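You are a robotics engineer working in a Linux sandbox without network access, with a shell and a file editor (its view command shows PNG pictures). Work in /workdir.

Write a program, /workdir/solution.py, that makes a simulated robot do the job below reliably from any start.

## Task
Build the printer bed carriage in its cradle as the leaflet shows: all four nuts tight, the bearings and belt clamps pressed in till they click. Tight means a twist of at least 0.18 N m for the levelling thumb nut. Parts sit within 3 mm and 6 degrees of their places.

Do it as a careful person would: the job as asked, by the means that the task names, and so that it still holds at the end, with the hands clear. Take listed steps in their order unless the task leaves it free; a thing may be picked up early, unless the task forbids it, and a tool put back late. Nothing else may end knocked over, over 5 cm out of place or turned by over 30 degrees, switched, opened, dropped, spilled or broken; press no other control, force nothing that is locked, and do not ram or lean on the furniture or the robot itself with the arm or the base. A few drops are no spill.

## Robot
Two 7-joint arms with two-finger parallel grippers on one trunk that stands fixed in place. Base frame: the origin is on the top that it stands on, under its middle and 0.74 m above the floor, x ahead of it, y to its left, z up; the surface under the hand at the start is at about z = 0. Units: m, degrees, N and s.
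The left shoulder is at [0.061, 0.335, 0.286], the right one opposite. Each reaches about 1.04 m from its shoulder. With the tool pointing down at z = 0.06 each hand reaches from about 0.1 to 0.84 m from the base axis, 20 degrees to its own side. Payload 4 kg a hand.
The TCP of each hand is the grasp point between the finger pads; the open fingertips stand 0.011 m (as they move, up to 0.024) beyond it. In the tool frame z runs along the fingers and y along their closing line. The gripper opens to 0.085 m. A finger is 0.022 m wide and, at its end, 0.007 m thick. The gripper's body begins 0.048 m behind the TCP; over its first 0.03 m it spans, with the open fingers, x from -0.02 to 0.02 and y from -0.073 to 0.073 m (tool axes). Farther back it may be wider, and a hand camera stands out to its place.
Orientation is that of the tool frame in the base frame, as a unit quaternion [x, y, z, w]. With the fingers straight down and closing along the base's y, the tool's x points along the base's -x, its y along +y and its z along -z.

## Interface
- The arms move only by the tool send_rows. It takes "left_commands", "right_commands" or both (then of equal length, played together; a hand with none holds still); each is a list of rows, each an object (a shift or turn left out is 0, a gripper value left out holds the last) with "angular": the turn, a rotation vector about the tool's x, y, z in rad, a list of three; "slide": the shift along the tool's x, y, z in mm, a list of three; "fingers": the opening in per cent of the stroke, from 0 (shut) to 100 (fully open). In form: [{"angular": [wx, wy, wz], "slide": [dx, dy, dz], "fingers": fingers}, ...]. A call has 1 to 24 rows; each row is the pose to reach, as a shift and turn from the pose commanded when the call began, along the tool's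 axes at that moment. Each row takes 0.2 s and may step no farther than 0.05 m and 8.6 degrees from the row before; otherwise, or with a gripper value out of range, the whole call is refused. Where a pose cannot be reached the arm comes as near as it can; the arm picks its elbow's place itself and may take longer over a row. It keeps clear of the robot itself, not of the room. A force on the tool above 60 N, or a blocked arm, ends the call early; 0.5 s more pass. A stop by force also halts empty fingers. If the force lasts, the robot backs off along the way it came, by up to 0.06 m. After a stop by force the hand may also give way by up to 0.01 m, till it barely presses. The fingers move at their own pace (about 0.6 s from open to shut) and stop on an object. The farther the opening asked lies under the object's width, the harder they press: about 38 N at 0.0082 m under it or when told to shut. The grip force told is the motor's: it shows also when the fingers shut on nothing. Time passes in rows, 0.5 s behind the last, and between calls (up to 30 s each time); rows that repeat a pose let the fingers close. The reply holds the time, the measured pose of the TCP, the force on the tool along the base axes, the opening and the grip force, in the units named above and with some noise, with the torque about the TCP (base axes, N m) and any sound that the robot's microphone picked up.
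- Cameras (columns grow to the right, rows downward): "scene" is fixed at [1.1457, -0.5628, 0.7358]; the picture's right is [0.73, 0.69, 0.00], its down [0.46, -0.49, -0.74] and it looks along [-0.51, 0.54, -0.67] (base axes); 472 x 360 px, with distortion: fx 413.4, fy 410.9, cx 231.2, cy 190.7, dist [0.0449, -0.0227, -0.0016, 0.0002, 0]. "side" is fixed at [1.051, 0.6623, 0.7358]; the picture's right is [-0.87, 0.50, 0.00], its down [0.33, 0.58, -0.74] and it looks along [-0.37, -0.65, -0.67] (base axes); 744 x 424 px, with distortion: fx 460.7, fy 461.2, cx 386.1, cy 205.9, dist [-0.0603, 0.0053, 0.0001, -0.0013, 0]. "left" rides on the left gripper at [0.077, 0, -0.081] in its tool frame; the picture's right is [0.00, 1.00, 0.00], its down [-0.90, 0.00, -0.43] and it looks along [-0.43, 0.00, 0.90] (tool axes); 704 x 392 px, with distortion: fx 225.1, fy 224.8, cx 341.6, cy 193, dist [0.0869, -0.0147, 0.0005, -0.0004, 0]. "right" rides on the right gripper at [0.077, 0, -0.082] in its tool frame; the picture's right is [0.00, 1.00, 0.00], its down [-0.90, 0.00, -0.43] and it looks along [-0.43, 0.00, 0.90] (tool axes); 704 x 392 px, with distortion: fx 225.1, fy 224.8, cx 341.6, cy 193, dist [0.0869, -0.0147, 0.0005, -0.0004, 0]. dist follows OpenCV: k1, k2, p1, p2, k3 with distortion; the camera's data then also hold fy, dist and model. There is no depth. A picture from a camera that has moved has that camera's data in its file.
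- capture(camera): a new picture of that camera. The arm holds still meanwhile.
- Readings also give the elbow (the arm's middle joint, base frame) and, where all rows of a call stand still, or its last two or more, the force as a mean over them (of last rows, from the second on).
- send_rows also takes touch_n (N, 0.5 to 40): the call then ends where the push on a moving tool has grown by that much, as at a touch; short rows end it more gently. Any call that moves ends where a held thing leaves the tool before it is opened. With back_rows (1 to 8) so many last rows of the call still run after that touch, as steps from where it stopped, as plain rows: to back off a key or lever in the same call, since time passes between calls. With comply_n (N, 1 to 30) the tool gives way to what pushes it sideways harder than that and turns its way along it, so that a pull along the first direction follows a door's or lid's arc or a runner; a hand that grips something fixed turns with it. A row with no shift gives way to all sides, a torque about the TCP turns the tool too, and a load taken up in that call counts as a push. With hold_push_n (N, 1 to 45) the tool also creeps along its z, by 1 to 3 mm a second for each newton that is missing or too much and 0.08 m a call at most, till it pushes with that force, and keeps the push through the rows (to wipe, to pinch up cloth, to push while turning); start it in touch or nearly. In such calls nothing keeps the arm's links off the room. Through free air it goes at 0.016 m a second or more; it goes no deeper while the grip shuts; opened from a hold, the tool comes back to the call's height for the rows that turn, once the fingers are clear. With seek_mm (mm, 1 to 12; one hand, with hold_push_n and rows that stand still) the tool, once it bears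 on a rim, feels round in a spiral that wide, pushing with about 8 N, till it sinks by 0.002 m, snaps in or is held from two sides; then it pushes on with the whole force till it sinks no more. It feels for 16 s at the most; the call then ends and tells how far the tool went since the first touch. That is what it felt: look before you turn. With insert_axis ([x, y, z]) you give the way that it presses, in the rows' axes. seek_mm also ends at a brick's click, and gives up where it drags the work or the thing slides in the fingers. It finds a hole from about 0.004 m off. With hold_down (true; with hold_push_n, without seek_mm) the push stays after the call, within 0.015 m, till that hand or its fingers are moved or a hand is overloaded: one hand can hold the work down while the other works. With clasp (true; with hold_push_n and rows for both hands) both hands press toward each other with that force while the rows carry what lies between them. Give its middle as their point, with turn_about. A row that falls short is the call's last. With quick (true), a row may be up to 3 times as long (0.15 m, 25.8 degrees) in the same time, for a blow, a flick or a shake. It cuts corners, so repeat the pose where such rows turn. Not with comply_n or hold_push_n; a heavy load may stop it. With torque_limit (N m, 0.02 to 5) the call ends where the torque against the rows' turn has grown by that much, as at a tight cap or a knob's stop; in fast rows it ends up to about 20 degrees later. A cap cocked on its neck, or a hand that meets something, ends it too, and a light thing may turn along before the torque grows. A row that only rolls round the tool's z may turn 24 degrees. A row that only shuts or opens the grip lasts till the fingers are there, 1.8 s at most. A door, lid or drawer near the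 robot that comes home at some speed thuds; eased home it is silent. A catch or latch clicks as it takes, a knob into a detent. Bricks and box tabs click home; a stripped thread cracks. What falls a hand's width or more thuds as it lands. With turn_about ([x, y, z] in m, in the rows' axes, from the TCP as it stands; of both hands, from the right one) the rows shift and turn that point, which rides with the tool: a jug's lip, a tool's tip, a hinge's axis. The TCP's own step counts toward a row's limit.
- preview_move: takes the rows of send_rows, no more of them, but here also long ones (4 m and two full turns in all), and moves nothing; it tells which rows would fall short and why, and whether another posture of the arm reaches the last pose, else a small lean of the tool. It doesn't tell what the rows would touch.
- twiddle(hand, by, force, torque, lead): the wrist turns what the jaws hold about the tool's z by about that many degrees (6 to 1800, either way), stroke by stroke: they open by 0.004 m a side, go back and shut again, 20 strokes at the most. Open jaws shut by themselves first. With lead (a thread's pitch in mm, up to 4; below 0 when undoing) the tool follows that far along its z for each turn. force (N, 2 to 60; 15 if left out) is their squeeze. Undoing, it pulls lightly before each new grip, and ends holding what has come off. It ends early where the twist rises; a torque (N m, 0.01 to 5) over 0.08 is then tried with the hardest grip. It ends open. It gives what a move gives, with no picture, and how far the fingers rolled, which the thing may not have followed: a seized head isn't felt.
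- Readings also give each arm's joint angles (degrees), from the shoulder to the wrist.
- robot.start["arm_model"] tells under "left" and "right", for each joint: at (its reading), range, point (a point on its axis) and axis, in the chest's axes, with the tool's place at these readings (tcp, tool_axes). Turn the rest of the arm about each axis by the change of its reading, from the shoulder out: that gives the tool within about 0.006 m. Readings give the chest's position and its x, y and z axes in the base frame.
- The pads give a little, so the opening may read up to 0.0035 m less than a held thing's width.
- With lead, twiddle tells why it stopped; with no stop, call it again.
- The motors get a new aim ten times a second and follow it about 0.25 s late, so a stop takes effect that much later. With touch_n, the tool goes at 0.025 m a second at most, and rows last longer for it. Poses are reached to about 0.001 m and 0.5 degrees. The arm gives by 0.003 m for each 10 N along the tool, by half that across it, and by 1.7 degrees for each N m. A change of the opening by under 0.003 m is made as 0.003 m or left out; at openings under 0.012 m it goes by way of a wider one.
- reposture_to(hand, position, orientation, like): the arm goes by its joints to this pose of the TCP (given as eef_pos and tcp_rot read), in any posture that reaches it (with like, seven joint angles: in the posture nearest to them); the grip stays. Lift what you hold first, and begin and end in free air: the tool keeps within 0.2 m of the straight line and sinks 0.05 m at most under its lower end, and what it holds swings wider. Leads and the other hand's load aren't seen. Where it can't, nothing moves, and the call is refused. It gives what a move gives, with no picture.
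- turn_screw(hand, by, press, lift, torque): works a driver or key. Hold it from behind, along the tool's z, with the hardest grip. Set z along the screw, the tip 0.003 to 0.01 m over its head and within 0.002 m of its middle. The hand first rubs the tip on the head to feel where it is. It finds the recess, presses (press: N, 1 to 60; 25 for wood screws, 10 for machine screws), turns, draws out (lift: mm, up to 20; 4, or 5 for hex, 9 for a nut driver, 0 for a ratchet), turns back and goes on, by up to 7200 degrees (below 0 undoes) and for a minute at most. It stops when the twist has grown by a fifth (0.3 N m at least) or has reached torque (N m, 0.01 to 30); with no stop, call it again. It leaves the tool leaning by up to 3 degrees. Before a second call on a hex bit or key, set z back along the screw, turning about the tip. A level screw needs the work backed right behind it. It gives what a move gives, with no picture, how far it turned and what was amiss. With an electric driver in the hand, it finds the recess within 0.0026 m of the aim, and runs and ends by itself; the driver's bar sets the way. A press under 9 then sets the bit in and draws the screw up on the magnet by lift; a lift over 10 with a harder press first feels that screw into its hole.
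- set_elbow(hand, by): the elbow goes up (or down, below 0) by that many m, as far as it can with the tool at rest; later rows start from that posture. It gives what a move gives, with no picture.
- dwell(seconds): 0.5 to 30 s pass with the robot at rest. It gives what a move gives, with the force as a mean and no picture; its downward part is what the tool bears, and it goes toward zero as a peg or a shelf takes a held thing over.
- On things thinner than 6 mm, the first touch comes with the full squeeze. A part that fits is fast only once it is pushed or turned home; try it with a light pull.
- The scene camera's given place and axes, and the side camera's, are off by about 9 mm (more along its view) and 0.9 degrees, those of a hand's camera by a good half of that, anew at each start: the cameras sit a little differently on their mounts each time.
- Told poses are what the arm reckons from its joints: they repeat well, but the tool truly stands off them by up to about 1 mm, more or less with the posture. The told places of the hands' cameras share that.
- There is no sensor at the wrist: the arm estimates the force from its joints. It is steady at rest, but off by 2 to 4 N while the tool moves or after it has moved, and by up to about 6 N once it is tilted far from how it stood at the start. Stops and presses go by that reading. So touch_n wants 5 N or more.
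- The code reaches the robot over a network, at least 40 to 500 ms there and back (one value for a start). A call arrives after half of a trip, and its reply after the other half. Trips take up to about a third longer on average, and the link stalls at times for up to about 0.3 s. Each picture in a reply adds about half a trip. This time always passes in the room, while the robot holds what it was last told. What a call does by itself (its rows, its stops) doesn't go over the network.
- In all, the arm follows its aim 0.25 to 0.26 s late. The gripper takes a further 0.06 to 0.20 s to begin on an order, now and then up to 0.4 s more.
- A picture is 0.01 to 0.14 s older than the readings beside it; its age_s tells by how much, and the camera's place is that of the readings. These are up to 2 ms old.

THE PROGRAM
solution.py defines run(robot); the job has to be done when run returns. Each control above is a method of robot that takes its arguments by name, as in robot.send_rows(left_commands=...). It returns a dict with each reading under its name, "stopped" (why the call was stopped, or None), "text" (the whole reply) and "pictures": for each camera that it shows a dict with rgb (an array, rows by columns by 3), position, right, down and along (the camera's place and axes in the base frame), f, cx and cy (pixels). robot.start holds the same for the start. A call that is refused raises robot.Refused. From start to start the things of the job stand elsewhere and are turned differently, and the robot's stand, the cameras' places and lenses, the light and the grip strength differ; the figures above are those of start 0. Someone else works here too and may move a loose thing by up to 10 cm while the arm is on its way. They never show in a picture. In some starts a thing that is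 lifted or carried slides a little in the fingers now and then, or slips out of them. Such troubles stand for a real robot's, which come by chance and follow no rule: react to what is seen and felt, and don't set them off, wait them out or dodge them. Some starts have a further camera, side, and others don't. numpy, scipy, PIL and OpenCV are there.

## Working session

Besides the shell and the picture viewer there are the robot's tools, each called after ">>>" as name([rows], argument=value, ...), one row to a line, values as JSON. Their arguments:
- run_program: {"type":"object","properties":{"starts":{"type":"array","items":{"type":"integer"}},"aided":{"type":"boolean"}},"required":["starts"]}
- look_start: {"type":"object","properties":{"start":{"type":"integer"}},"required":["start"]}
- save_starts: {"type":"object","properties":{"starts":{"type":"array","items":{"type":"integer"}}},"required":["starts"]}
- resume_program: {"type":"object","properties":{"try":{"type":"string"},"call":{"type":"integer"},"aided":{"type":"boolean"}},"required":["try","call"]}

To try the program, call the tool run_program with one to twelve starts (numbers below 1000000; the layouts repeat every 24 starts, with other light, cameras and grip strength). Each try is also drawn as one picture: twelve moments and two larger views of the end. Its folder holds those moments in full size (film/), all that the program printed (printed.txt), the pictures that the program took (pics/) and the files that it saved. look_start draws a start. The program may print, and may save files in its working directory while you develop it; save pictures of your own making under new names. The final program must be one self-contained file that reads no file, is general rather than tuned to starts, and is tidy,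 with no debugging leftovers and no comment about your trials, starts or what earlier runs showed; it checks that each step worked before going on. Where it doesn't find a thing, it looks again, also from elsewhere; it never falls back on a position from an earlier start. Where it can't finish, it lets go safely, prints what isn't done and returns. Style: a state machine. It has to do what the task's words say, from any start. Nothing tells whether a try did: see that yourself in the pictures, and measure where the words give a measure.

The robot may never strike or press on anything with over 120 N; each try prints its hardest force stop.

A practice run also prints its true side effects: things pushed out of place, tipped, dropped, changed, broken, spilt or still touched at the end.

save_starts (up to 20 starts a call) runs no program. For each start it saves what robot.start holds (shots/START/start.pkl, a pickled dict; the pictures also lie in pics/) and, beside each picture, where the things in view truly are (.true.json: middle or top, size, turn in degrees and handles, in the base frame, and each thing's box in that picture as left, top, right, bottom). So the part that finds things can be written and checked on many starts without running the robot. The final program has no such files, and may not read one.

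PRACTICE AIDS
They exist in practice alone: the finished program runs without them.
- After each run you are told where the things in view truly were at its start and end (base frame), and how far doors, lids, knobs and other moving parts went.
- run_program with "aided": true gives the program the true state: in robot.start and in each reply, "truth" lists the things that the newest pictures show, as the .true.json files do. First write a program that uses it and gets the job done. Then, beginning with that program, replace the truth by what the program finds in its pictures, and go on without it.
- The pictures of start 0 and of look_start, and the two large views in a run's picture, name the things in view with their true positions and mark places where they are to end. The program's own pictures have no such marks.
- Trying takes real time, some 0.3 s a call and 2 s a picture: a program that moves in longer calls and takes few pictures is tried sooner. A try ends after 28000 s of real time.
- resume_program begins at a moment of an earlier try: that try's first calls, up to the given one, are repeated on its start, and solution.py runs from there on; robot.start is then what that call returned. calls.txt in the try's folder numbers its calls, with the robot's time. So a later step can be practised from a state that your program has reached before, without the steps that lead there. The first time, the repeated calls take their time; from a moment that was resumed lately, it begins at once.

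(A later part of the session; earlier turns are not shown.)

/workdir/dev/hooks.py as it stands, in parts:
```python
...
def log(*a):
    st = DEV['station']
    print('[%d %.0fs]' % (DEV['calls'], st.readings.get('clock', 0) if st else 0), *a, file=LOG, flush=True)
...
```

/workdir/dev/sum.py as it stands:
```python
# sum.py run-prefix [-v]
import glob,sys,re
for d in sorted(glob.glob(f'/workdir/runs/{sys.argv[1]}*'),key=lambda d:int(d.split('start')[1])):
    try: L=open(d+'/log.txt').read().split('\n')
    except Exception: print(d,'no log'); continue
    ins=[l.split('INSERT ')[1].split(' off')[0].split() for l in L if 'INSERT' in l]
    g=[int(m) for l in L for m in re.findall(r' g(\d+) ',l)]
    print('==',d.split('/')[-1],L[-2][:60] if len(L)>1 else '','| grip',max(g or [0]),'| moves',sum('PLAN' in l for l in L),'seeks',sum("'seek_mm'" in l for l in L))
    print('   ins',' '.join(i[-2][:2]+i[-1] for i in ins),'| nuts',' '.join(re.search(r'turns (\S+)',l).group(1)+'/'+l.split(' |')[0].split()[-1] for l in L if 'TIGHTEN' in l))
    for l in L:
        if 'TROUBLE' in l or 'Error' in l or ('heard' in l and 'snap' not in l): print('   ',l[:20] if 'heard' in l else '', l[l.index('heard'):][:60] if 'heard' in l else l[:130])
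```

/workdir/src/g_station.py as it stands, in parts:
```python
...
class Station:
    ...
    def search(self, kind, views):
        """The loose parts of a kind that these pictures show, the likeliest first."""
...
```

>>> run_program(starts=[177,178,179,180,181,182,183,184,185,186,191,200], aided=true)

```text
start 177: the program ran to its end; ended at 2689 s after 1253 calls; force stops 0; side effects: none; picture: runs/035_start177/film.png
truly, at the start (base frame, m): heated bed middle [0.783, -0.279, 0.017], turned 11.0 degrees; levelling spring middle [0.726, -0.131, 0.01], turned -30.0 degrees; levelling spring middle [0.575, -0.079, 0.01], turned 13.0 degrees; levelling spring middle [0.494, -0.008, 0.01], turned 163.0 degrees; levelling spring middle [0.493, 0.151, 0.01], turned -23.0 degrees; carriage plate middle [0.744, 0.405, 0.009], turned -81.0 degrees; levelling thumb nut middle [0.582, 0.226, 0.007], turned -171.0 degrees; levelling thumb nut middle [0.562, 0.003, 0.007], turned -155.0 degrees; levelling thumb nut middle [0.663, 0.551, 0.007], turned -91.0 degrees; levelling thumb nut middle [0.534, 0.344, 0.007], turned 169.0 degrees; linear bearing middle [0.877, -0.111, 0.008], turned -34.0 degrees; belt clamp middle [0.663, 0.211, 0.008], turned -45.0 degrees; linear bearing middle [0.522, 0.204, 0.008], turned 128.0 degrees; belt clamp middle [0.712, 0.26, 0.008], turned -108.0 degrees; leaflet middle [0.351, 0.0, 0.133], turned 91.0 degrees; small stock carton middle [0.31, 0.47, 0.045], turned 90.0 degrees
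truly, at the end (base frame, m): heated bed middle [0.74, 0.07, 0.027], turned -90.0 degrees; levelling spring middle [0.677, -0.014, 0.023], turned -62.0 degrees; levelling spring middle [0.677, 0.155, 0.023], turned -78.0 degrees; levelling spring middle [0.803, 0.155, 0.023], turned 117.0 degrees; levelling spring middle [0.803, -0.014, 0.023], turned -90.0 degrees; carriage plate middle [0.74, 0.071, 0.042], turned -90.0 degrees; levelling thumb nut middle [0.677, 0.155, 0.043], turned 41.0 degrees; levelling thumb nut middle [0.803, -0.015, 0.043], turned 126.0 degrees; levelling thumb nut middle [0.677, -0.015, 0.043], turned -114.0 degrees; levelling thumb nut middle [0.803, 0.155, 0.043], turned 70.0 degrees; linear bearing middle [0.784, 0.071, 0.048], turned -90.0 degrees; belt clamp middle [0.74, 0.048, 0.047], turned -90.0 degrees; linear bearing middle [0.696, 0.071, 0.048], turned -90.0 degrees; belt clamp middle [0.74, 0.094, 0.047], turned -90.0 degrees; small stock carton middle [0.31, 0.47, 0.045], turned 90.0 degrees; small stock carton middle [0.31, 0.71, 0.045], turned 87.0 degrees
The bed carriage is built.

start 178: the program ran to its end; ended at 2893 s after 1278 calls; force stops 0; side effects: none; picture: runs/035_start178/film.png
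truly, at the start (base frame, m): heated bed middle [0.74, -0.341, 0.017], turned -1.0 degrees; levelling spring middle [0.521, -0.108, 0.01], turned -70.0 degrees; levelling spring middle [0.439, -0.116, 0.01], turned 74.0 degrees; levelling spring middle [0.803, -0.19, 0.01], turned 105.0 degrees; levelling spring middle [0.518, -0.454, 0.01], turned -6.0 degrees; carriage plate middle [0.73, 0.262, 0.009], turned -56.0 degrees; levelling thumb nut middle [0.548, 0.15, 0.007], turned -7.0 degrees; levelling thumb nut middle [0.663, 0.095, 0.007], turned -60.0 degrees; levelling thumb nut middle [0.477, 0.36, 0.007], turned -108.0 degrees; levelling thumb nut middle [0.54, 0.327, 0.007], turned -6.0 degrees; linear bearing middle [0.744, -0.056, 0.018], turned 82.0 degrees; belt clamp middle [0.438, 0.041, 0.008], turned 122.0 degrees; linear bearing middle [0.49, -0.204, 0.008], turned -16.0 degrees; belt clamp middle [0.749, 0.094, 0.008], turned -64.0 degrees; small stock carton middle [0.26, 0.32, 0.045], turned 90.0 degrees; leaflet middle [0.294, -0.149, 0.133], turned 89.0 degrees
truly, at the end (base frame, m): heated bed middle [0.69, -0.08, 0.027], turned 90.0 degrees; levelling spring middle [0.628, 0.006, 0.023], turned -6.0 degrees; levelling spring middle [0.627, -0.164, 0.023], turned -138.0 degrees; levelling spring middle [0.752, -0.166, 0.023], turned 58.0 degrees; levelling spring middle [0.755, 0.004, 0.023], turned -54.0 degrees; carriage plate middle [0.69, -0.08, 0.042], turned -91.0 degrees; levelling thumb nut middle [0.752, -0.166, 0.043], turned -59.0 degrees; levelling thumb nut middle [0.628, 0.006, 0.043], turned 175.0 degrees; levelling thumb nut middle [0.754, 0.004, 0.043], turned -85.0 degrees; levelling thumb nut middle [0.626, -0.164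, 0.043], turned 16.0 degrees; linear bearing middle [0.646, -0.08, 0.048], turned -91.0 degrees; belt clamp middle [0.691, -0.057, 0.047], turned -91.0 degrees; linear bearing middle [0.734, -0.081, 0.048], turned 90.0 degrees; belt clamp middle [0.69, -0.103, 0.047], turned -91.0 degrees; small stock carton middle [0.26, 0.56, 0.045], turned 87.0 degrees; tapered face pane middle [0.568, 0.726, 0.08], turned 86.0 degrees
The bed carriage is built.

start 179: the program ran to its end; ended at 2355 s after 1174 calls; force stops 0; side effects: none; picture: runs/035_start179/film.png
truly, at the start (base frame, m): heated bed middle [0.769, -0.197, 0.017], turned 176.0 degrees; levelling spring middle [0.556, -0.358, 0.01], turned -149.0 degrees; levelling spring middle [0.753, -0.059, 0.01], turned -152.0 degrees; levelling spring middle [0.692, -0.318, 0.01], turned 153.0 degrees; levelling spring middle [0.538, -0.052, 0.01], turned -71.0 degrees; carriage plate middle [0.572, 0.55, 0.009], turned 148.0 degrees; levelling thumb nut middle [0.435, 0.271, 0.007], turned 109.0 degrees; levelling thumb nut middle [0.817, 0.469, 0.007], turned -27.0 degrees; levelling thumb nut middle [0.762, 0.244, 0.007], turned 116.0 degrees; levelling thumb nut middle [0.549, 0.392, 0.007], turned -123.0 degrees; linear bearing middle [0.623, 0.24, 0.008], turned 152.0 degrees; belt clamp middle [0.578, 0.103, 0.008], turned 161.0 degrees; linear bearing middle [0.442, 0.095, 0.008], turned 23.0 degrees; belt clamp middle [0.571, 0.038, 0.008], turned -95.0 degrees; bearing rest middle [0.505, -0.145, 0.006], turned 90.0 degrees; leaflet middle [0.293, 0.077, 0.133], turned 90.0 degrees
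truly, at the end (base frame, m): heated bed middle [0.69, 0.07, 0.027], turned -90.0 degrees; levelling spring middle [0.752, 0.155, 0.023], turned -165.0 degrees; levelling spring middle [0.752, -0.015, 0.023], turned 103.0 degrees; levelling spring middle [0.626, -0.014, 0.023], turned -124.0 degrees; levelling spring middle [0.626, 0.154, 0.023], turned -178.0 degrees; carriage plate middle [0.69, 0.069, 0.042], turned 90.0 degrees; levelling thumb nut middle [0.753, -0.015, 0.043], turned 36.0 degrees; levelling thumb nut middle [0.753, 0.155, 0.043], turned -54.0 degrees; levelling thumb nut middle [0.627, 0.155, 0.043], turned 105.0 degrees; levelling thumb nut middle [0.627, -0.015, 0.043], turned 151.0 degrees; linear bearing middle [0.646, 0.069, 0.048], turned 90.0 degrees; belt clamp middle [0.69, 0.092, 0.047], turned -90.0 degrees; linear bearing middle [0.734, 0.069, 0.048], turned -90.0 degrees; belt clamp middle [0.69, 0.046, 0.047], turned 90.0 degrees; small stock carton middle [0.26, 0.47, 0.045], turned 90.0 degrees; small stock carton middle [0.26, 0.71, 0.045], turned 87.0 degrees
The bed carriage is built.

start 180: the program ran to its end; ended at 2503 s after 1236 calls; force stops 0; side effects: none; picture: runs/035_start180/film.png
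truly, at the start (base frame, m): heated bed middle [0.746, -0.2, 0.017], turned 102.0 degrees; levelling spring middle [0.573, -0.002, 0.01], turned -172.0 degrees; levelling spring middle [0.742, -0.054, 0.01], turned 41.0 degrees; levelling spring middle [0.706, -0.36, 0.01], turned -116.0 degrees; levelling spring middle [0.564, -0.21, 0.01], turned -167.0 degrees; carriage plate middle [0.735, 0.473, 0.009], turned -96.0 degrees; levelling thumb nut middle [0.752, 0.315, 0.007], turned -80.0 degrees; levelling thumb nut middle [0.488, 0.301, 0.007], turned -163.0 degrees; levelling thumb nut middle [0.53, 0.501, 0.007], turned -85.0 degrees; levelling thumb nut middle [0.637, 0.305, 0.007], turned -130.0 degrees; linear bearing middle [0.566, 0.033, 0.008], turned -171.0 degrees; belt clamp middle [0.57, 0.198, 0.008], turned 27.0 degrees; linear bearing middle [0.639, 0.1, 0.018], turned 100.0 degrees; belt clamp middle [0.466, 0.428, 0.008], turned -71.0 degrees; leaflet middle [0.312, 0.07, 0.133], turned 90.0 degrees; bearing rest middle [0.505, -0.095, 0.006], turned 90.0 degrees
truly, at the end (base frame, m): heated bed middle [0.69, 0.12, 0.027], turned 89.0 degrees; levelling spring middle [0.628, 0.205, 0.023], turned 100.0 degrees; levelling spring middle [0.626, 0.036, 0.023], turned -1.0 degrees; levelling spring middle [0.754, 0.204, 0.023], turned -144.0 degrees; levelling spring middle [0.752, 0.035, 0.023], turned -116.0 degrees; carriage plate middle [0.69, 0.12, 0.042], turned -91.0 degrees; levelling thumb nut middle [0.752, 0.034, 0.043], turned -165.0 degrees; levelling thumb nut middle [0.754, 0.204, 0.043], turned 111.0 degrees; levelling thumb nut middle [0.626, 0.035, 0.043], turned -138.0 degrees; levelling thumb nut middle [0.628, 0.205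, 0.043], turned -167.0 degrees; linear bearing middle [0.646, 0.121, 0.048], turned 89.0 degrees; belt clamp middle [0.69, 0.143, 0.047], turned 89.0 degrees; linear bearing middle [0.734, 0.12, 0.048], turned -91.0 degrees; belt clamp middle [0.69, 0.097, 0.047], turned -90.0 degrees; small stock carton middle [0.26, 0.52, 0.045], turned 90.0 degrees; small stock carton middle [0.26, 0.76, 0.045], turned 87.0 degrees
The bed carriage is built.

start 181: the program ran to its end; ended at 2347 s after 1194 calls; force stops 0; side effects: none; picture: runs/035_start181/film.png
truly, at the start (base frame, m): heated bed middle [0.734, -0.333, 0.017], turned 0.0 degrees; levelling spring middle [0.472, -0.234, 0.01], turned 130.0 degrees; levelling spring middle [0.539, -0.153, 0.01], turned -149.0 degrees; levelling spring middle [0.823, -0.115, 0.01], turned -70.0 degrees; levelling spring middle [0.582, -0.375, 0.01], turned 82.0 degrees; carriage plate middle [0.753, 0.178, 0.009], turned 146.0 degrees; levelling thumb nut middle [0.658, 0.34, 0.007], turned -22.0 degrees; levelling thumb nut middle [0.479, -0.023, 0.007], turned 51.0 degrees; levelling thumb nut middle [0.559, 0.233, 0.007], turned -122.0 degrees; levelling thumb nut middle [0.544, 0.105, 0.007], turned 95.0 degrees; linear bearing middle [0.669, -0.476, 0.008], turned 153.0 degrees; belt clamp middle [0.573, -0.104, 0.008], turned 82.0 degrees; linear bearing middle [0.567, -0.235, 0.008], turned -161.0 degrees; belt clamp middle [0.557, 0.018, 0.008], turned -19.0 degrees; leaflet middle [0.307, -0.16, 0.133], turned 89.0 degrees; bearing rest middle [0.505, -0.295, 0.006], turned 90.0 degrees
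truly, at the end (base frame, m): heated bed middle [0.69, -0.08, 0.027], turned -91.0 degrees; levelling spring middle [0.626, -0.164, 0.023], turned 68.0 degrees; levelling spring middle [0.628, 0.005, 0.023], turned 149.0 degrees; levelling spring middle [0.753, -0.165, 0.023], turned -133.0 degrees; levelling spring middle [0.754, 0.004, 0.023], turned 49.0 degrees; carriage plate middle [0.69, -0.079, 0.042], turned 89.0 degrees; levelling thumb nut middle [0.626, -0.164, 0.043], turned -54.0 degrees; levelling thumb nut middle [0.752, -0.166, 0.043], turned -40.0 degrees; levelling thumb nut middle [0.754, 0.004, 0.043], turned -115.0 degrees; levelling thumb nut middle [0.628, 0.006, 0.043], turned -61.0 degrees; linear bearing middle [0.734, -0.08, 0.048], turned 90.0 degrees; belt clamp middle [0.69, -0.102, 0.047], turned -91.0 degrees; linear bearing middle [0.646, -0.079, 0.048], turned -91.0 degrees; belt clamp middle [0.691, -0.056, 0.047], turned 89.0 degrees; small stock carton middle [0.26, 0.56, 0.045], turned 87.0 degrees; tapered face pane middle [0.568, 0.726, 0.08], turned 86.0 degrees
The bed carriage is built.

start 182: the program ran to its end; ended at 2528 s after 1168 calls; force stops 0; side effects: none; picture: runs/035_start182/film.png
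truly, at the start (base frame, m): heated bed middle [0.705, -0.277, 0.017], turned -158.0 degrees; levelling spring middle [0.507, -0.319, 0.01], turned 69.0 degrees; levelling spring middle [0.526, -0.434, 0.01], turned 159.0 degrees; levelling spring middle [0.558, 0.072, 0.01], turned -149.0 degrees; levelling spring middle [0.602, -0.421, 0.01], turned -53.0 degrees; carriage plate middle [0.766, 0.293, 0.009], turned 176.0 degrees; levelling thumb nut middle [0.628, 0.161, 0.007], turned -118.0 degrees; levelling thumb nut middle [0.488, 0.194, 0.007], turned -157.0 degrees; levelling thumb nut middle [0.396, 0.241, 0.007], turned -164.0 degrees; levelling thumb nut middle [0.526, 0.122, 0.007], turned 12.0 degrees; linear bearing middle [0.499, -0.137, 0.008], turned 117.0 degrees; belt clamp middle [0.413, 0.294, 0.008], turned -89.0 degrees; linear bearing middle [0.611, -0.489, 0.008], turned 12.0 degrees; belt clamp middle [0.532, 0.262, 0.008], turned -137.0 degrees; bearing rest middle [0.505, -0.245, 0.006], turned 90.0 degrees; leaflet middle [0.298, -0.078, 0.133], turned 89.0 degrees
truly, at the end (base frame, m): heated bed middle [0.689, -0.03, 0.027], turned -90.0 degrees; levelling spring middle [0.626, -0.114, 0.023], turned 38.0 degrees; levelling spring middle [0.753, 0.055, 0.023], turned -95.0 degrees; levelling spring middle [0.626, 0.055, 0.023], turned 121.0 degrees; levelling spring middle [0.751, -0.115, 0.023], turned -131.0 degrees; carriage plate middle [0.69, -0.029, 0.042], turned 90.0 degrees; levelling thumb nut middle [0.752, -0.115, 0.043], turned -142.0 degrees; levelling thumb nut middle [0.752, 0.055, 0.043], turned -94.0 degrees; levelling thumb nut middle [0.626, -0.115, 0.043], turned -177.0 degrees; levelling thumb nut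 middle [0.626, 0.055, 0.043], turned -87.0 degrees; linear bearing middle [0.646, -0.029, 0.048], turned 90.0 degrees; belt clamp middle [0.69, -0.006, 0.047], turned -90.0 degrees; linear bearing middle [0.734, -0.029, 0.048], turned 90.0 degrees; belt clamp middle [0.69, -0.052, 0.047], turned 90.0 degrees; small stock carton middle [0.26, 0.61, 0.045], turned 87.0 degrees; small stock carton middle [0.26, 0.37, 0.045], turned 90.0 degrees
The bed carriage is built.

start 183: the program ran to its end; ended at 2377 s after 1191 calls; force stops 0; side effects: none; picture: runs/035_start183/film.png
truly, at the start (base frame, m): heated bed middle [0.77, -0.295, 0.017], turned -95.0 degrees; levelling spring middle [0.671, -0.122, 0.01], turned 154.0 degrees; levelling spring middle [0.543, -0.009, 0.01], turned 32.0 degrees; levelling spring middle [0.59, -0.253, 0.01], turned -103.0 degrees; levelling spring middle [0.745, -0.136, 0.01], turned 127.0 degrees; carriage plate middle [0.721, 0.255, 0.009], turned 107.0 degrees; levelling thumb nut middle [0.454, -0.081, 0.007], turned -130.0 degrees; levelling thumb nut middle [0.657, 0.413, 0.007], turned -152.0 degrees; levelling thumb nut middle [0.568, 0.12, 0.007], turned -119.0 degrees; levelling thumb nut middle [0.502, 0.28, 0.007], turned -34.0 degrees; linear bearing middle [0.547, -0.309, 0.008], turned -37.0 degrees; belt clamp middle [0.436, 0.265, 0.008], turned 1.0 degrees; linear bearing middle [0.716, 0.03, 0.018], turned 66.0 degrees; belt clamp middle [0.477, 0.069, 0.008], turned -114.0 degrees; bearing rest middle [0.505, -0.195, 0.006], turned 90.0 degrees; leaflet middle [0.302, 0.003, 0.133], turned 91.0 degrees
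truly, at the end (base frame, m): heated bed middle [0.69, 0.02, 0.027], turned -90.0 degrees; levelling spring middle [0.628, 0.105, 0.023], turned -161.0 degrees; levelling spring middle [0.753, -0.066, 0.023], turned -56.0 degrees; levelling spring middle [0.753, 0.104, 0.023], turned -118.0 degrees; levelling spring middle [0.627, -0.065, 0.023], turned 69.0 degrees; carriage plate middle [0.69, 0.02, 0.042], turned 89.0 degrees; levelling thumb nut middle [0.626, -0.065, 0.043], turned 112.0 degrees; levelling thumb nut middle [0.754, 0.104, 0.043], turned 121.0 degrees; levelling thumb nut middle [0.752, -0.066, 0.043], turned -102.0 degrees; levelling thumb nut middle [0.628, 0.105, 0.043], turned -179.0 degrees; linear bearing middle [0.734, 0.019, 0.048], turned -91.0 degrees; belt clamp middle [0.689, -0.003, 0.047], turned -90.0 degrees; linear bearing middle [0.646, 0.02, 0.048], turned -91.0 degrees; belt clamp middle [0.69, 0.043, 0.047], turned -91.0 degrees; small stock carton middle [0.26, 0.66, 0.045], turned 87.0 degrees; small stock carton middle [0.26, 0.42, 0.045], turned 90.0 degrees
The bed carriage is built.

start 184: the program ran to its end; ended at 2379 s after 1169 calls; force stops 0; side effects: none; picture: runs/035_start184/film.png
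truly, at the start (base frame, m): heated bed middle [0.709, -0.363, 0.017], turned 78.0 degrees; levelling spring middle [0.523, -0.289, 0.01], turned 95.0 degrees; levelling spring middle [0.536, -0.245, 0.01], turned -131.0 degrees; levelling spring middle [0.752, -0.045, 0.01], turned 88.0 degrees; levelling spring middle [0.524, -0.198, 0.01], turned -67.0 degrees; carriage plate middle [0.668, 0.233, 0.009], turned 18.0 degrees; levelling thumb nut middle [0.494, 0.141, 0.007], turned 35.0 degrees; levelling thumb nut middle [0.501, 0.423, 0.007], turned 68.0 degrees; levelling thumb nut middle [0.442, 0.337, 0.007], turned 52.0 degrees; levelling thumb nut middle [0.57, 0.394, 0.007], turned -11.0 degrees; linear bearing middle [0.472, 0.048, 0.008], turned 149.0 degrees; belt clamp middle [0.43, 0.255, 0.008], turned -108.0 degrees; linear bearing middle [0.42, -0.415, 0.008], turned 137.0 degrees; belt clamp middle [0.436, -0.068, 0.008], turned -127.0 degrees; leaflet middle [0.241, 0.006, 0.133], turned 91.0 degrees; bearing rest middle [0.455, -0.245, 0.006], turned 90.0 degrees
truly, at the end (base frame, m): heated bed middle [0.64, -0.03, 0.027], turned 89.0 degrees; levelling spring middle [0.704, 0.055, 0.023], turned 34.0 degrees; levelling spring middle [0.577, -0.114, 0.023], turned 152.0 degrees; levelling spring middle [0.702, -0.115, 0.023], turned 26.0 degrees; levelling spring middle [0.578, 0.057, 0.023], turned -125.0 degrees; carriage plate middle [0.64, -0.029, 0.042], turned 89.0 degrees; levelling thumb nut middle [0.702, -0.116, 0.043], turned 32.0 degrees; levelling thumb nut middle [0.576, -0.114, 0.043], turned 19.0 degrees; levelling thumb nut middle [0.578, 0.056, 0.043], turned -53.0 degrees; levelling thumb nut middle [0.704, 0.054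, 0.043], turned -132.0 degrees; linear bearing middle [0.596, -0.029, 0.048], turned -91.0 degrees; belt clamp middle [0.64, -0.006, 0.047], turned 89.0 degrees; linear bearing middle [0.684, -0.03, 0.048], turned 89.0 degrees; belt clamp middle [0.64, -0.052, 0.047], turned 89.0 degrees; small stock carton middle [0.21, 0.61, 0.045], turned 87.0 degrees; tapered face pane middle [0.518, 0.776, 0.08], turned 86.0 degrees
The bed carriage is built.

start 185: the program ran to its end; ended at 2201 s after 1126 calls; force stops 0; side effects: none; picture: runs/035_start185/film.png
truly, at the start (base frame, m): heated bed middle [0.71, -0.448, 0.017], turned 90.0 degrees; levelling spring middle [0.544, -0.372, 0.01], turned -158.0 degrees; levelling spring middle [0.586, -0.266, 0.01], turned 1.0 degrees; levelling spring middle [0.528, -0.205, 0.01], turned -91.0 degrees; levelling spring middle [0.309, -0.413, 0.01], turned 158.0 degrees; carriage plate middle [0.629, 0.175, 0.009], turned 12.0 degrees; levelling thumb nut middle [0.489, -0.032, 0.007], turned -72.0 degrees; levelling thumb nut middle [0.454, 0.025, 0.007], turned -36.0 degrees; levelling thumb nut middle [0.392, 0.124, 0.007], turned 133.0 degrees; levelling thumb nut middle [0.478, 0.225, 0.007], turned 32.0 degrees; linear bearing middle [0.778, -0.221, 0.008], turned 79.0 degrees; belt clamp middle [0.388, 0.044, 0.008], turned 170.0 degrees; linear bearing middle [0.447, -0.134, 0.008], turned 103.0 degrees; belt clamp middle [0.591, 0.313, 0.008], turned 14.0 degrees; bearing rest middle [0.455, -0.345, 0.006], turned 90.0 degrees; leaflet middle [0.243, -0.129, 0.133], turned 90.0 degrees
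truly, at the end (base frame, m): heated bed middle [0.64, -0.13, 0.027], turned 89.0 degrees; levelling spring middle [0.577, -0.215, 0.023], turned 130.0 degrees; levelling spring middle [0.701, -0.216, 0.023], turned -175.0 degrees; levelling spring middle [0.579, -0.045, 0.023], turned -165.0 degrees; levelling spring middle [0.703, -0.045, 0.023], turned -37.0 degrees; carriage plate middle [0.64, -0.13, 0.042], turned 89.0 degrees; levelling thumb nut middle [0.702, -0.216, 0.043], turned -131.0 degrees; levelling thumb nut middle [0.578, -0.044, 0.043], turned -167.0 degrees; levelling thumb nut middle [0.576, -0.214, 0.043], turned 109.0 degrees; levelling thumb nut middle [0.704, -0.046, 0.043], turned 18.0 degrees; linear bearing middle [0.684, -0.131, 0.048], turned 89.0 degrees; belt clamp middle [0.64, -0.153, 0.047], turned 89.0 degrees; linear bearing middle [0.596, -0.129, 0.048], turned 89.0 degrees; belt clamp middle [0.641, -0.107, 0.047], turned 89.0 degrees; tapered face pane middle [0.518, 0.676, 0.08], turned 86.0 degrees; small stock carton middle [0.21, 0.51, 0.045], turned 87.0 degrees
The bed carriage is built.

start 186: the program ran to its end; ended at 2629 s after 1218 calls; force stops 0; side effects: none; picture: runs/035_start186/film.png
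truly, at the start (base frame, m): heated bed middle [0.726, -0.258, 0.017], turned -167.0 degrees; levelling spring middle [0.566, -0.322, 0.01], turned -110.0 degrees; levelling spring middle [0.569, -0.251, 0.01], turned 80.0 degrees; levelling spring middle [0.624, 0.047, 0.01], turned 97.0 degrees; levelling spring middle [0.521, 0.051, 0.01], turned 6.0 degrees; carriage plate middle [0.77, 0.286, 0.009], turned -149.0 degrees; levelling thumb nut middle [0.616, -0.001, 0.007], turned 112.0 degrees; levelling thumb nut middle [0.429, 0.306, 0.007], turned -177.0 degrees; levelling thumb nut middle [0.517, 0.268, 0.007], turned 96.0 degrees; levelling thumb nut middle [0.613, 0.517, 0.007], turned 6.0 degrees; linear bearing middle [0.55, 0.189, 0.008], turned -166.0 degrees; belt clamp middle [0.568, 0.305, 0.008], turned -43.0 degrees; linear bearing middle [0.543, -0.392, 0.008], turned 64.0 degrees; belt clamp middle [0.521, 0.105, 0.008], turned -172.0 degrees; leaflet middle [0.342, -0.008, 0.133], turned 88.0 degrees; bearing rest middle [0.555, -0.195, 0.006], turned 90.0 degrees
truly, at the end (base frame, m): heated bed middle [0.741, 0.02, 0.027], turned -90.0 degrees; levelling spring middle [0.805, 0.104, 0.023], turned -139.0 degrees; levelling spring middle [0.679, -0.066, 0.023], turned 5.0 degrees; levelling spring middle [0.678, 0.104, 0.023], turned 12.0 degrees; levelling spring middle [0.804, -0.066, 0.023], turned -70.0 degrees; carriage plate middle [0.742, 0.019, 0.042], turned -90.0 degrees; levelling thumb nut middle [0.803, -0.065, 0.043], turned 126.0 degrees; levelling thumb nut middle [0.804, 0.105, 0.043], turned 36.0 degrees; levelling thumb nut middle [0.678, 0.105, 0.043], turned -20.0 degrees; levelling thumb nut middle [0.677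, -0.065, 0.043], turned 13.0 degrees; linear bearing middle [0.698, 0.019, 0.048], turned -90.0 degrees; belt clamp middle [0.742, 0.042, 0.047], turned 90.0 degrees; linear bearing middle [0.786, 0.019, 0.048], turned -90.0 degrees; belt clamp middle [0.741, -0.004, 0.047], turned -91.0 degrees; small stock carton middle [0.31, 0.66, 0.045], turned 87.0 degrees; small stock carton middle [0.31, 0.42, 0.045], turned 90.0 degrees
The bed carriage is built.

start 191: the program ran to its end; ended at 2635 s after 1231 calls; force stops 0; side effects: none; picture: runs/035_start191/film.png
truly, at the start (base frame, m): heated bed middle [0.702, -0.28, 0.017], turned 18.0 degrees; levelling spring middle [0.635, -0.486, 0.01], turned 61.0 degrees; levelling spring middle [0.53, -0.247, 0.01], turned -26.0 degrees; levelling spring middle [0.756, 0.078, 0.01], turned 175.0 degrees; levelling spring middle [0.531, -0.166, 0.01], turned 171.0 degrees; carriage plate middle [0.701, 0.286, 0.009], turned 104.0 degrees; levelling thumb nut middle [0.465, 0.345, 0.007], turned -123.0 degrees; levelling thumb nut middle [0.516, 0.127, 0.007], turned 91.0 degrees; levelling thumb nut middle [0.494, 0.054, 0.007], turned 22.0 degrees; levelling thumb nut middle [0.392, 0.193, 0.007], turned -62.0 degrees; linear bearing middle [0.454, -0.064, 0.008], turned -117.0 degrees; belt clamp middle [0.654, 0.105, 0.008], turned -60.0 degrees; linear bearing middle [0.538, -0.3, 0.008], turned 20.0 degrees; belt clamp middle [0.529, -0.05, 0.008], turned 10.0 degrees; bearing rest middle [0.455, -0.245, 0.006], turned 90.0 degrees; leaflet middle [0.289, -0.122, 0.133], turned 86.0 degrees
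truly, at the end (base frame, m): heated bed middle [0.64, -0.03, 0.027], turned 89.0 degrees; levelling spring middle [0.705, 0.055, 0.023], turned 42.0 degrees; levelling spring middle [0.576, -0.114, 0.023], turned -177.0 degrees; levelling spring middle [0.579, 0.057, 0.023], turned 85.0 degrees; levelling spring middle [0.702, -0.115, 0.023], turned 79.0 degrees; carriage plate middle [0.64, -0.03, 0.042], turned 89.0 degrees; levelling thumb nut middle [0.576, -0.114, 0.043], turned -151.0 degrees; levelling thumb nut middle [0.578, 0.056, 0.043], turned 37.0 degrees; levelling thumb nut middle [0.702, -0.116, 0.043], turned 12.0 degrees; levelling thumb nut middle [0.704, 0.054, 0.043], turned -163.0 degrees; linear bearing middle [0.596, -0.029, 0.048], turned -91.0 degrees; belt clamp middle [0.64, -0.007, 0.047], turned 89.0 degrees; linear bearing middle [0.684, -0.03, 0.048], turned -91.0 degrees; belt clamp middle [0.64, -0.053, 0.047], turned 89.0 degrees; small stock carton middle [0.21, 0.61, 0.045], turned 87.0 degrees; tapered face pane middle [0.518, 0.776, 0.08], turned 86.0 degrees
The bed carriage is built.

start 200: the program ran to its end; ended at 2330 s after 1137 calls; force stops 0; side effects: none; picture: runs/035_start200/film.png
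truly, at the start (base frame, m): heated bed middle [0.637, -0.24, 0.017], turned 20.0 degrees; levelling spring middle [0.688, -0.378, 0.01], turned -65.0 degrees; levelling spring middle [0.458, -0.101, 0.01], turned -175.0 degrees; levelling spring middle [0.491, -0.25, 0.01], turned -165.0 degrees; levelling spring middle [0.318, -0.26, 0.01], turned 100.0 degrees; carriage plate middle [0.618, 0.352, 0.009], turned 82.0 degrees; levelling thumb nut middle [0.407, 0.231, 0.007], turned -92.0 degrees; levelling thumb nut middle [0.524, -0.038, 0.007], turned 67.0 degrees; levelling thumb nut middle [0.516, 0.126, 0.007], turned 17.0 degrees; levelling thumb nut middle [0.506, 0.2, 0.007], turned -68.0 degrees; linear bearing middle [0.406, -0.243, 0.008], turned 138.0 degrees; belt clamp middle [0.4, 0.107, 0.008], turned 74.0 degrees; linear bearing middle [0.437, -0.005, 0.008], turned 110.0 degrees; belt clamp middle [0.753, 0.14, 0.008], turned -28.0 degrees; bearing rest middle [0.455, -0.195, 0.006], turned 90.0 degrees; leaflet middle [0.25, 0.046, 0.133], turned 92.0 degrees
truly, at the end (base frame, m): heated bed middle [0.64, 0.02, 0.027], turned 89.0 degrees; levelling spring middle [0.703, -0.066, 0.023], turned -156.0 degrees; levelling spring middle [0.578, 0.105, 0.023], turned 96.0 degrees; levelling spring middle [0.577, -0.065, 0.023], turned 30.0 degrees; levelling spring middle [0.704, 0.104, 0.023], turned 12.0 degrees; carriage plate middle [0.641, 0.02, 0.042], turned 90.0 degrees; levelling thumb nut middle [0.704, 0.104, 0.043], turned -178.0 degrees; levelling thumb nut middle [0.702, -0.066, 0.043], turned 103.0 degrees; levelling thumb nut middle [0.578, 0.105, 0.043], turned -8.0 degrees; levelling thumb nut middle [0.576, -0.065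, 0.043], turned 142.0 degrees; linear bearing middle [0.685, 0.02, 0.048], turned -90.0 degrees; belt clamp middle [0.641, -0.003, 0.047], turned 90.0 degrees; linear bearing middle [0.597, 0.02, 0.048], turned 90.0 degrees; belt clamp middle [0.641, 0.043, 0.047], turned -91.0 degrees; small stock carton middle [0.21, 0.66, 0.045], turned 87.0 degrees; small stock carton middle [0.21, 0.42, 0.045], turned 90.0 degrees
The bed carriage is built.
```

```bash
cd /workdir && grep -H TROUBLE runs/035_*/log.txt | cut -c10-170; cat > /tmp/b.py <<'E'
import re,glob,numpy as np,collections
j=[];d=[];o=[]
for f in sorted(glob.glob('runs/035_*/log.txt')):
    for l in open(f):
        m=re.search(r'\[(\d+) .*POSTURE j3 (-?\d+) steps (\d)',l)
        if m and int(m.group(1))>8: j.append(abs(int(m.group(2))))
        m=re.search(r'like j3 (-?\d+) got (-?\d+) off ([\d.]+)',l)
        if m: d.append(abs(int(m.group(1))-int(m.group(2)))); o.append(float(m.group(3)))
print(len(j),np.percentile(j,[10,50,90,99,100]),np.percentile(d,[50,90,99,100]),np.percentile(o,[50,90,99,100]))
E
python3 /tmp/b.py; python3 dev/sum.py 035 | cut -c1-200 | head -40
```

```text
start178/log.txt:[91 206s] TROUBLE the right arm did not arrive: stopped in row 8 (right hand): the held thing left the tool; the commanded pose is now the measu
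start178/log.txt:[130 310s] TROUBLE the linear bearing is not where it should be
start180/log.txt:[69 156s] TROUBLE the linear bearing is not where it should be
start185/log.txt:[249 436s] TROUBLE the carriage plate is not where it should be
start191/log.txt:[101 211s] TROUBLE the levelling spring is not where it should be
start200/log.txt:[560 1164s] TROUBLE the thumb nut is not where it should be
780 [16.  31.  55.1 62.  71. ] [ 1.  3.  5. 20.] [0.5 0.8 1.1 1.4]
== 035_start177 [1253 2688s] END rss 232 cpu 47 | grip 36 | moves 20 seeks 3
   ins be0.1 sp-0.4 sp-0.1 sp0.5 sp-0.1 pl0.5 nu0.2 nu0.3 nu0.6 nu0.1 be-0.2 be1.1 cl0.2 cl1.4 | nuts 7.2/27 7.2/24 7.2/37 7.2/32
== 035_start178 [1278 2893s] END rss 240 cpu 65 | grip 40 | moves 19 seeks 0
   ins be0.5 sp-1.4 sp-0.0 sp-0.1 sp-0.2 pl0.6 nu-0.2 nu0.0 nu-1.0 nu0.1 be-0.1 be-0.7 cl1.0 cl1.1 | nuts 7.2/39 7.2/38 7.2/29 7.2/43
     [91 206s] TROUBLE the right arm did not arrive: stopped in row 8 (right hand): the held thing left the tool; the commanded pose is
     [130 310s] TROUBLE the linear bearing is not where it should be
== 035_start179 [1174 2355s] END rss 239 cpu 46 | grip 38 | moves 18 seeks 1
   ins be0.4 sp-0.1 sp-0.4 sp-0.1 sp0.0 pl0.5 nu0.4 nu0.3 nu0.4 nu0.3 be-0.1 be-0.3 cl4.3 cl0.9 | nuts 7.2/33 7.2/18 7.2/25 7.2/31
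== 035_start180 [1236 2503s] END rss 254 cpu 59 | grip 28 | moves 19 seeks 0
   ins be-0.1 sp0.1 sp0.2 sp-0.1 sp-0.1 pl-0.1 nu-0.2 nu0.5 nu-0.2 nu0.1 be0.1 be-0.6 cl1.1 cl1.2 | nuts 7.2/38 7.2/30 7.2/36 7.2/33
     [69 156s] TROUBLE the linear bearing is not where it should be
== 035_start181 [1194 2347s] END rss 246 cpu 44 | grip 33 | moves 18 seeks 0
   ins be-0.1 sp-0.5 sp-0.0 sp0.2 sp0.3 pl1.2 nu0.1 nu0.3 nu0.2 nu0.3 be-0.1 be0.2 cl2.7 cl1.2 | nuts 7.2/34 7.2/32 7.2/27 7.2/32
== 035_start182 [1168 2527s] END rss 240 cpu 45 | grip 34 | moves 17 seeks 2
   ins be-0.1 sp-0.1 sp-0.1 sp0.1 sp-0.4 pl0.6 nu0.1 nu0.0 nu0.0 nu-1.1 be-0.1 be-0.5 cl1.0 cl1.4 | nuts 7.2/36 7.2/26 7.2/19 7.2/28
== 035_start183 [1191 2377s] END rss 241 cpu 45 | grip 33 | moves 18 seeks 0
   ins be-0.2 sp-0.0 sp-0.1 sp-0.6 sp-0.0 pl0.7 nu0.5 nu0.0 nu0.1 nu-0.3 be0.1 be-0.7 cl1.3 cl0.8 | nuts 7.2/29 7.2/32 7.2/31 7.2/23
== 035_start184 [1169 2378s] END rss 228 cpu 46 | grip 46 | moves 19 seeks 0
   ins be-0.1 sp-0.1 sp-0.2 sp-0.5 sp-0.2 pl0.5 nu0.2 nu0.2 nu0.2 nu0.2 be-0.0 be0.0 cl0.9 cl0.7 | nuts 7.2/44 7.2/46 7.2/38 7.2/35
== 035_start185 [1126 2201s] END rss 240 cpu 50 | grip 36 | moves 17 seeks 0
   ins be-0.0 sp-0.5 sp-0.0 sp0.1 sp0.2 pl0.6 nu0.1 nu0.6 nu0.2 nu0.1 be-0.3 be-0.2 cl1.3 cl1.1 | nuts 7.2/24 7.2/25 7.2/16 7.2/30
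     [249 436s] TROUBLE the carriage plate is not where it should be
== 035_start186 [1218 2629s] END rss 238 cpu 44 | grip 37 | moves 17 seeks 1
   ins be-0.3 sp-0.0 sp-0.1 sp-1.1 sp-0.5 pl0.7 nu0.3 nu0.2 nu0.4 nu-0.7 be2.3 be1.5 cl1.2 cl1.4 | nuts 7.2/29 7.2/26 7.2/34 7.2/37
== 035_start191 [1231 2635s] END rss 255 cpu 57 | grip 34 | moves 20 seeks 0
   ins be-0.2 sp0.0 sp0.0 sp-0.4 sp0.2 pl0.9 nu0.5 nu0.3 nu-0.2 nu-0.3 be1.9 be-0.2 cl2.3 cl1.0 | nuts 7.2/26 7.2/35 7.2/26 7.2/24
     [101 211s] TROUBLE the levelling spring is not where it should be
== 035_start200 [1137 2330s] END rss 235 cpu 53 | grip 31 | moves 17 seeks 0
   ins be-0.1 sp-0.1 sp-0.2 sp-0.0 sp-0.5 pl0.9 nu-0.1 nu0.3 nu0.1 nu0.5 be0.7 be0.1 cl1.0 cl1.4 | nuts 7.2/23 7.2/31 7.2/21 7.2/24
     [560 1164s] TROUBLE the thumb nut is not where it should be
```

```bash
cd /workdir && grep -h TIGHTEN runs/035_start185/log.txt runs/035_start179/log.txt runs/035_start182/log.txt | cut -c1-220; cat dev/twist.py; cd dev; python3 twist.py 2>&1 | tail -20
```

```text
[434 839s] TIGHTEN right span 120 turns 7.2 twist 8 9 4 1 -4 6 -1 -5 0 -4 1 -10 -6 -3 2 2 -1 6 32 29 28 31s 32s 30s 19s 16s 14s 22 25 mean 24 |
[571 1141s] TIGHTEN left span 120 turns 7.2 twist 1 4 3 3 1 5 -6 4 -4 3 -1 -12 -4 0 -3 0 -7 12 37 36 38 34s 33s 29s 12s 13s 28s 36 49 mean 25 |
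[728 1464s] TIGHTEN right span 90 turns 7.2 twist 2 5 4 0 -6 1 -9 2 0 2 -1 -6 1 -1 8 -10 1 2 1 -4 2 1 -1 4 29 29 17 19 28s 34s 9s 7s 17s 2s 10 17 mean 16 |
[868 1777s] TIGHTEN right span 120 turns 7.2 twist 1 10 2 -11 -5 8 3 -4 -6 -3 5 -7 7 1 -4 -3 0 10 20 16 16 25s 29s 40s 30s 41s 13s 10 19 mean 30 |
[437 846s] TIGHTEN left span 120 turns 7.2 twist 5 -15 6 6 4 10 -12 -13 1 -1 9 -10 -20 7 12 -17 -11 12 22 19 19 26s 49s 29s 41s 40s 14s 24 34 mean 33 |
[596 1179s] TIGHTEN right span 90 turns 7.2 twist 0 -1 2 -2 -2 2 -4 -2 7 18 9 -8 -6 -6 2 -6 11 -6 2 -11 5 16 -8 -12 28 23 39 17 34s 28s 33s 14s 6s -4s 16 26 mean 18 |
[734 1487s] TIGHTEN left span 120 turns 7.2 twist 3 3 -3 4 -3 6 2 7 -2 11 -7 4 8 -11 3 8 -7 4 18 18 20 13s 1s 33s 32s 39s 29s 37 13 mean 25 |
[864 1776s] TIGHTEN left span 120 turns 7.2 twist 0 -8 4 5 -3 9 -4 -14 -2 -6 -14 -3 -3 29 12 0 -4 0 10 25 11 19s 23s 27s 39s 38s 40s 16 20 mean 31 |
[432 917s] TIGHTEN right span 90 turns 7.2 twist 8 1 14 12 13 6 -8 -2 -10 -11 10 -3 4 -16 -1 15 13 -4 16 0 0 20 8 -11 17 28 25 29 43s 55s 40s 30s 14s 34s 21 25 mean 36 |
[573 1258s] TIGHTEN left span 120 turns 7.2 twist -1 -9 13 8 13 4 5 4 7 5 9 -2 -12 16 -6 7 -6 -1 34 17 11 41s 39s 7s 30s 32s 8s 22 26 mean 26 |
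[730 1609s] TIGHTEN left span 90 turns 7.2 twist -12 16 -12 7 -5 15 -3 4 5 -3 -1 6 -4 0 2 5 -2 0 11 2 11 0 13 5 28 51 21 50 15s 21s 5s 20s 3s 48s 15 46 mean 19 |
[864 1950s] TIGHTEN right span 120 turns 7.2 twist 1 -3 4 3 -7 -9 5 4 -7 0 3 -3 7 2 -2 -2 -10 3 32 21 32 62s 29s 28s 18s 28s 5s 16 33 mean 28 |
import glob,re,numpy as np
rows=[]
for d in sorted(glob.glob('/workdir/runs/02[378]_*')+glob.glob('/workdir/runs/03*_*')):
    try: L=open(d+'/log.txt').read().split('\n')
    except: continue
    lean=None; grips=[]
    for l in L:
        if 'PLAN thumb nut' in l: lean=int(l.split('lean ')[1].split()[1]); grips=[]
        m=re.search(r' w(2[89]|3[01])\.\d g(\d+)',l)
        if m and int(m.group(2))>10: grips.append(int(m.group(2)))
        if 'TIGHTEN' in l and 'turns 7.2' in l:
            t=l.split('twist ')[1].split(' mean')[0].split(); t=[int(x.rstrip('s')) for x in t]
            span=int(l.split('span ')[1].split()[0]); n=round(360/span)
            rows.append((np.median(grips),lean,span,np.mean(t[-8:]),np.mean(t[-10:-8]),np.mean(t[:-8-2*n]),d.split('/')[-1]))
R=np.array([r[:6] for r in rows]); print(len(R))
for lo,hi in ((0,28),(28,30),(30,33),(33,37),(37,60)):
    for a,b in ((0,8),(8,23),(23,50)):
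        m=(R[:,0]>lo)&(R[:,0]<=hi)&(np.abs(R[:,1])>=a)&(np.abs(R[:,1])<b)
        if m.sum(): print('grip %d-%d lean %d-%d n %d short %.1f sd %.1f min %.0f | long %.1f sd %.1f | free %.1f'%(lo,hi,a,b,m.sum(),R[m,3].mean(),R[m,3].std(),R[m,3].min(),R[m,4].mean(),R[m,4].std(),R[m,5].mean()))
print(sorted((round(r[3]),round(r[4]),r[0],r[1],r[6]) for r in rows)[:14]); print(np.percentile(R[:,0],[0,5,25,50,75,100]))
273
grip 0-28 lean 0-8 n 17 short 26.5 sd 3.2 min 19 | long 23.7 sd 8.9 | free 1.0
grip 0-28 lean 8-23 n 7 short 29.4 sd 3.9 min 26 | long 22.1 sd 12.6 | free -0.0
grip 0-28 lean 23-50 n 8 short 27.8 sd 5.1 min 15 | long 29.4 sd 7.4 | free 1.5
grip 28-30 lean 0-8 n 25 short 27.3 sd 3.3 min 21 | long 25.1 sd 6.7 | free 0.5
grip 28-30 lean 8-23 n 17 short 27.2 sd 3.5 min 21 | long 26.1 sd 10.2 | free 0.8
grip 28-30 lean 23-50 n 5 short 27.2 sd 5.1 min 22 | long 27.0 sd 7.0 | free 1.4
grip 30-33 lean 0-8 n 28 short 28.0 sd 4.5 min 19 | long 24.8 sd 9.5 | free 1.0
grip 30-33 lean 8-23 n 20 short 28.5 sd 4.0 min 22 | long 26.0 sd 9.5 | free 1.5
grip 30-33 lean 23-50 n 4 short 28.4 sd 3.3 min 23 | long 43.9 sd 11.4 | free 1.7
grip 33-37 lean 0-8 n 36 short 29.6 sd 4.8 min 18 | long 25.8 sd 9.2 | free 0.7
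grip 33-37 lean 8-23 n 23 short 27.4 sd 4.8 min 16 | long 26.8 sd 8.1 | free 0.5
grip 33-37 lean 23-50 n 14 short 29.5 sd 5.2 min 19 | long 31.0 sd 11.3 | free 1.6
grip 37-60 lean 0-8 n 40 short 37.6 sd 7.1 min 25 | long 36.6 sd 14.0 | free 0.7
grip 37-60 lean 8-23 n 25 short 40.4 sd 5.9 min 29 | long 37.5 sd 14.2 | free 0.8
grip 37-60 lean 23-50 n 4 short 31.8 sd 9.7 min 22 | long 42.9 sd 9.7 | free -2.5
[(15, 40, np.float64(28.0), 30, '027_start73'), (16, 18, np.float64(35.0), 15, '035_start185'), (18, 28, np.float64(36.0), 0, '032_start153'), (19, 22, np.float64(27.0), 0, '030_start151'), (19, 28, np.float64(37.0), 23, '035_start179'), (19, 43, np.float64(31.0), 7, '032_start164'), (21, 14, np.float64(30.0), 0, '030_start146'), (21, 24, np.float64(30.0), 8, '035_start200'), (21, 36, np.float64(36.0), 22, '033_start165'), (22, 12, np.float64(34.0), 15, '030_start150'), (22, 17, np.float64(30.0), 15, '032_start159'), (22, 26, np.float64(30.0), 30, '030_start149'), (22, 32, np.float64(30.0), 0, '035_start200'), (22, 36, np.float64(33.0), 22, '035_start182')]
[27. 27. 30. 34. 38. 45.]
```

```bash
cd /workdir && for s in 178 180 200; do echo == $s; grep -E "STOCK|TROUBLE|INSPECT|PLAN" runs/035_start$s/log.txt | awk '/TROUBLE/{print prev2; print prev; print; n=2; next} n>0{print; n--} {prev2=prev; prev=$0}' | cut -c1-250; done
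```

```text
== 178
[73 174s] INSPECT linear bearing 0.83 tilt 0 level True mid [743.2  -55.89  17.5 ] truth ([0.744, -0.056, 0.018], 82.0, 0)
[73 174s] PLAN linear bearing right w45 lean 15 15 from [740.78 -55.48  40.94] to [428.99 176.74  30.94] last True 1.6s
[91 206s] TROUBLE the right arm did not arrive: stopped in row 8 (right hand): the held thing left the tool; the commanded pose is now the measured one
[114 262s] STOCK bed(740,-341,17/0) pla(729,261,9/0) res(504,-294,6/0) spr(439,-118,10/0) spr(518,-455,10/0) spr(521,-109,10/0) spr(804,-191,10/0) nut(477,360,6/0) nut(548,149,6/0) nut(539,327,6/0) nut(664,94,7/0) bea(682,20,17/0) bea(489,-204,7/0) c
[130 310s] INSPECT linear bearing 0.85 0.50 0.00 tilt 0 level True mid [682.06  19.89  17.5 ] truth ([0.692, -0.04, 0.018], 104.0, 7)
[114 262s] STOCK bed(740,-341,17/0) pla(729,261,9/0) res(504,-294,6/0) spr(439,-118,10/0) spr(518,-455,10/0) spr(521,-109,10/0) spr(804,-191,10/0) nut(477,360,6/0) nut(548,149,6/0) nut(539,327,6/0) nut(664,94,7/0) bea(682,20,17/0) bea(489,-204,7/0) c
[130 310s] INSPECT linear bearing 0.85 0.50 0.00 tilt 0 level True mid [682.06  19.89  17.5 ] truth ([0.692, -0.04, 0.018], 104.0, 7)
[130 310s] TROUBLE the linear bearing is not where it should be
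[150 354s] STOCK bed(741,-341,17/0) pla(729,262,9/0) res(505,-294,6/0) spr(518,-455,10/0) spr(803,-190,10/0) spr(439,-117,10/0) spr(521,-108,10/0) nut(548,150,7/0) nut(539,327,6/0) nut(477,360,7/0) nut(663,95,7/0) bea(693,-40,18/0) bea(490,-204,7/0) 
[160 384s] INSPECT linear bearing 0.86 0.00 0.51 tilt 0 level True mid [691.49 -39.44  17.5 ] truth ([0.692, -0.04, 0.018], 104.0, 7)
== 180
[55 110s] STOCK bed(746,-200,17/0) pla(734,472,9/0) res(504,-96,6/0) spr(742,-55,10/0) spr(707,-360,10/0) spr(564,-210,10/0) spr(571,-2,10/0) nut(636,306,7/0) nut(529,501,7/0) nut(486,302,7/0) nut(751,315,6/0) bea(639,100,17/0) bea(565,33,7/0) cla(56
[69 156s] INSPECT linear bearing 0.86 0.86 0.28 0.39 0.43 0.00 tilt 0 level True mid [638.91 100.19  17.5 ] truth ([0.7, 0.155, 0.018], 101.0, 121)
[69 156s] TROUBLE the linear bearing is not where it should be
[91 200s] STOCK bed(746,-199,17/0) pla(733,474,9/0) res(505,-95,6/0) spr(706,-360,10/0) spr(743,-54,10/0) spr(564,-209,10/0) spr(573,-1,10/0) nut(487,301,7/0) nut(528,502,7/0) nut(751,317,7/0) nut(636,306,7/0) bea(699,156,18/0) bea(565,33,7/0) cla(56
[106 243s] INSPECT linear bearing 0.82 0.86 tilt 0 level True mid [698.38 155.58  17.5 ] truth ([0.7, 0.155, 0.018], 101.0, 121)
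== 200
[417 844s] PLAN thumb nut left w31 lean 0 0 from [516.17 126.69  26.12] to [576.82 105.71  67.62] last True 0.4s
[560 1164s] INSPECT thumb nut 0.91 0.92 0.00 0.00 L0.00 tilt 0 level True mid [506.18 200.89   6.5 ] truth ([0.581, 0.202, 0.007], -73.0, 0)
[560 1164s] TROUBLE the thumb nut is not where it should be
[578 1198s] STOCK res(455,-193,6/0) nut(407,231,6/0) nut(581,202,7/0) bea(405,-242,8/0) bea(437,-5,7/0) cla(754,140,8/89) cla(399,107,8/90)
[594 1238s] INSPECT thumb nut 0.96 0.94 tilt 0 level True mid [407.35 231.23   6.5 ] truth ([0.407, 0.231, 0.007], -92.0, 0)
```

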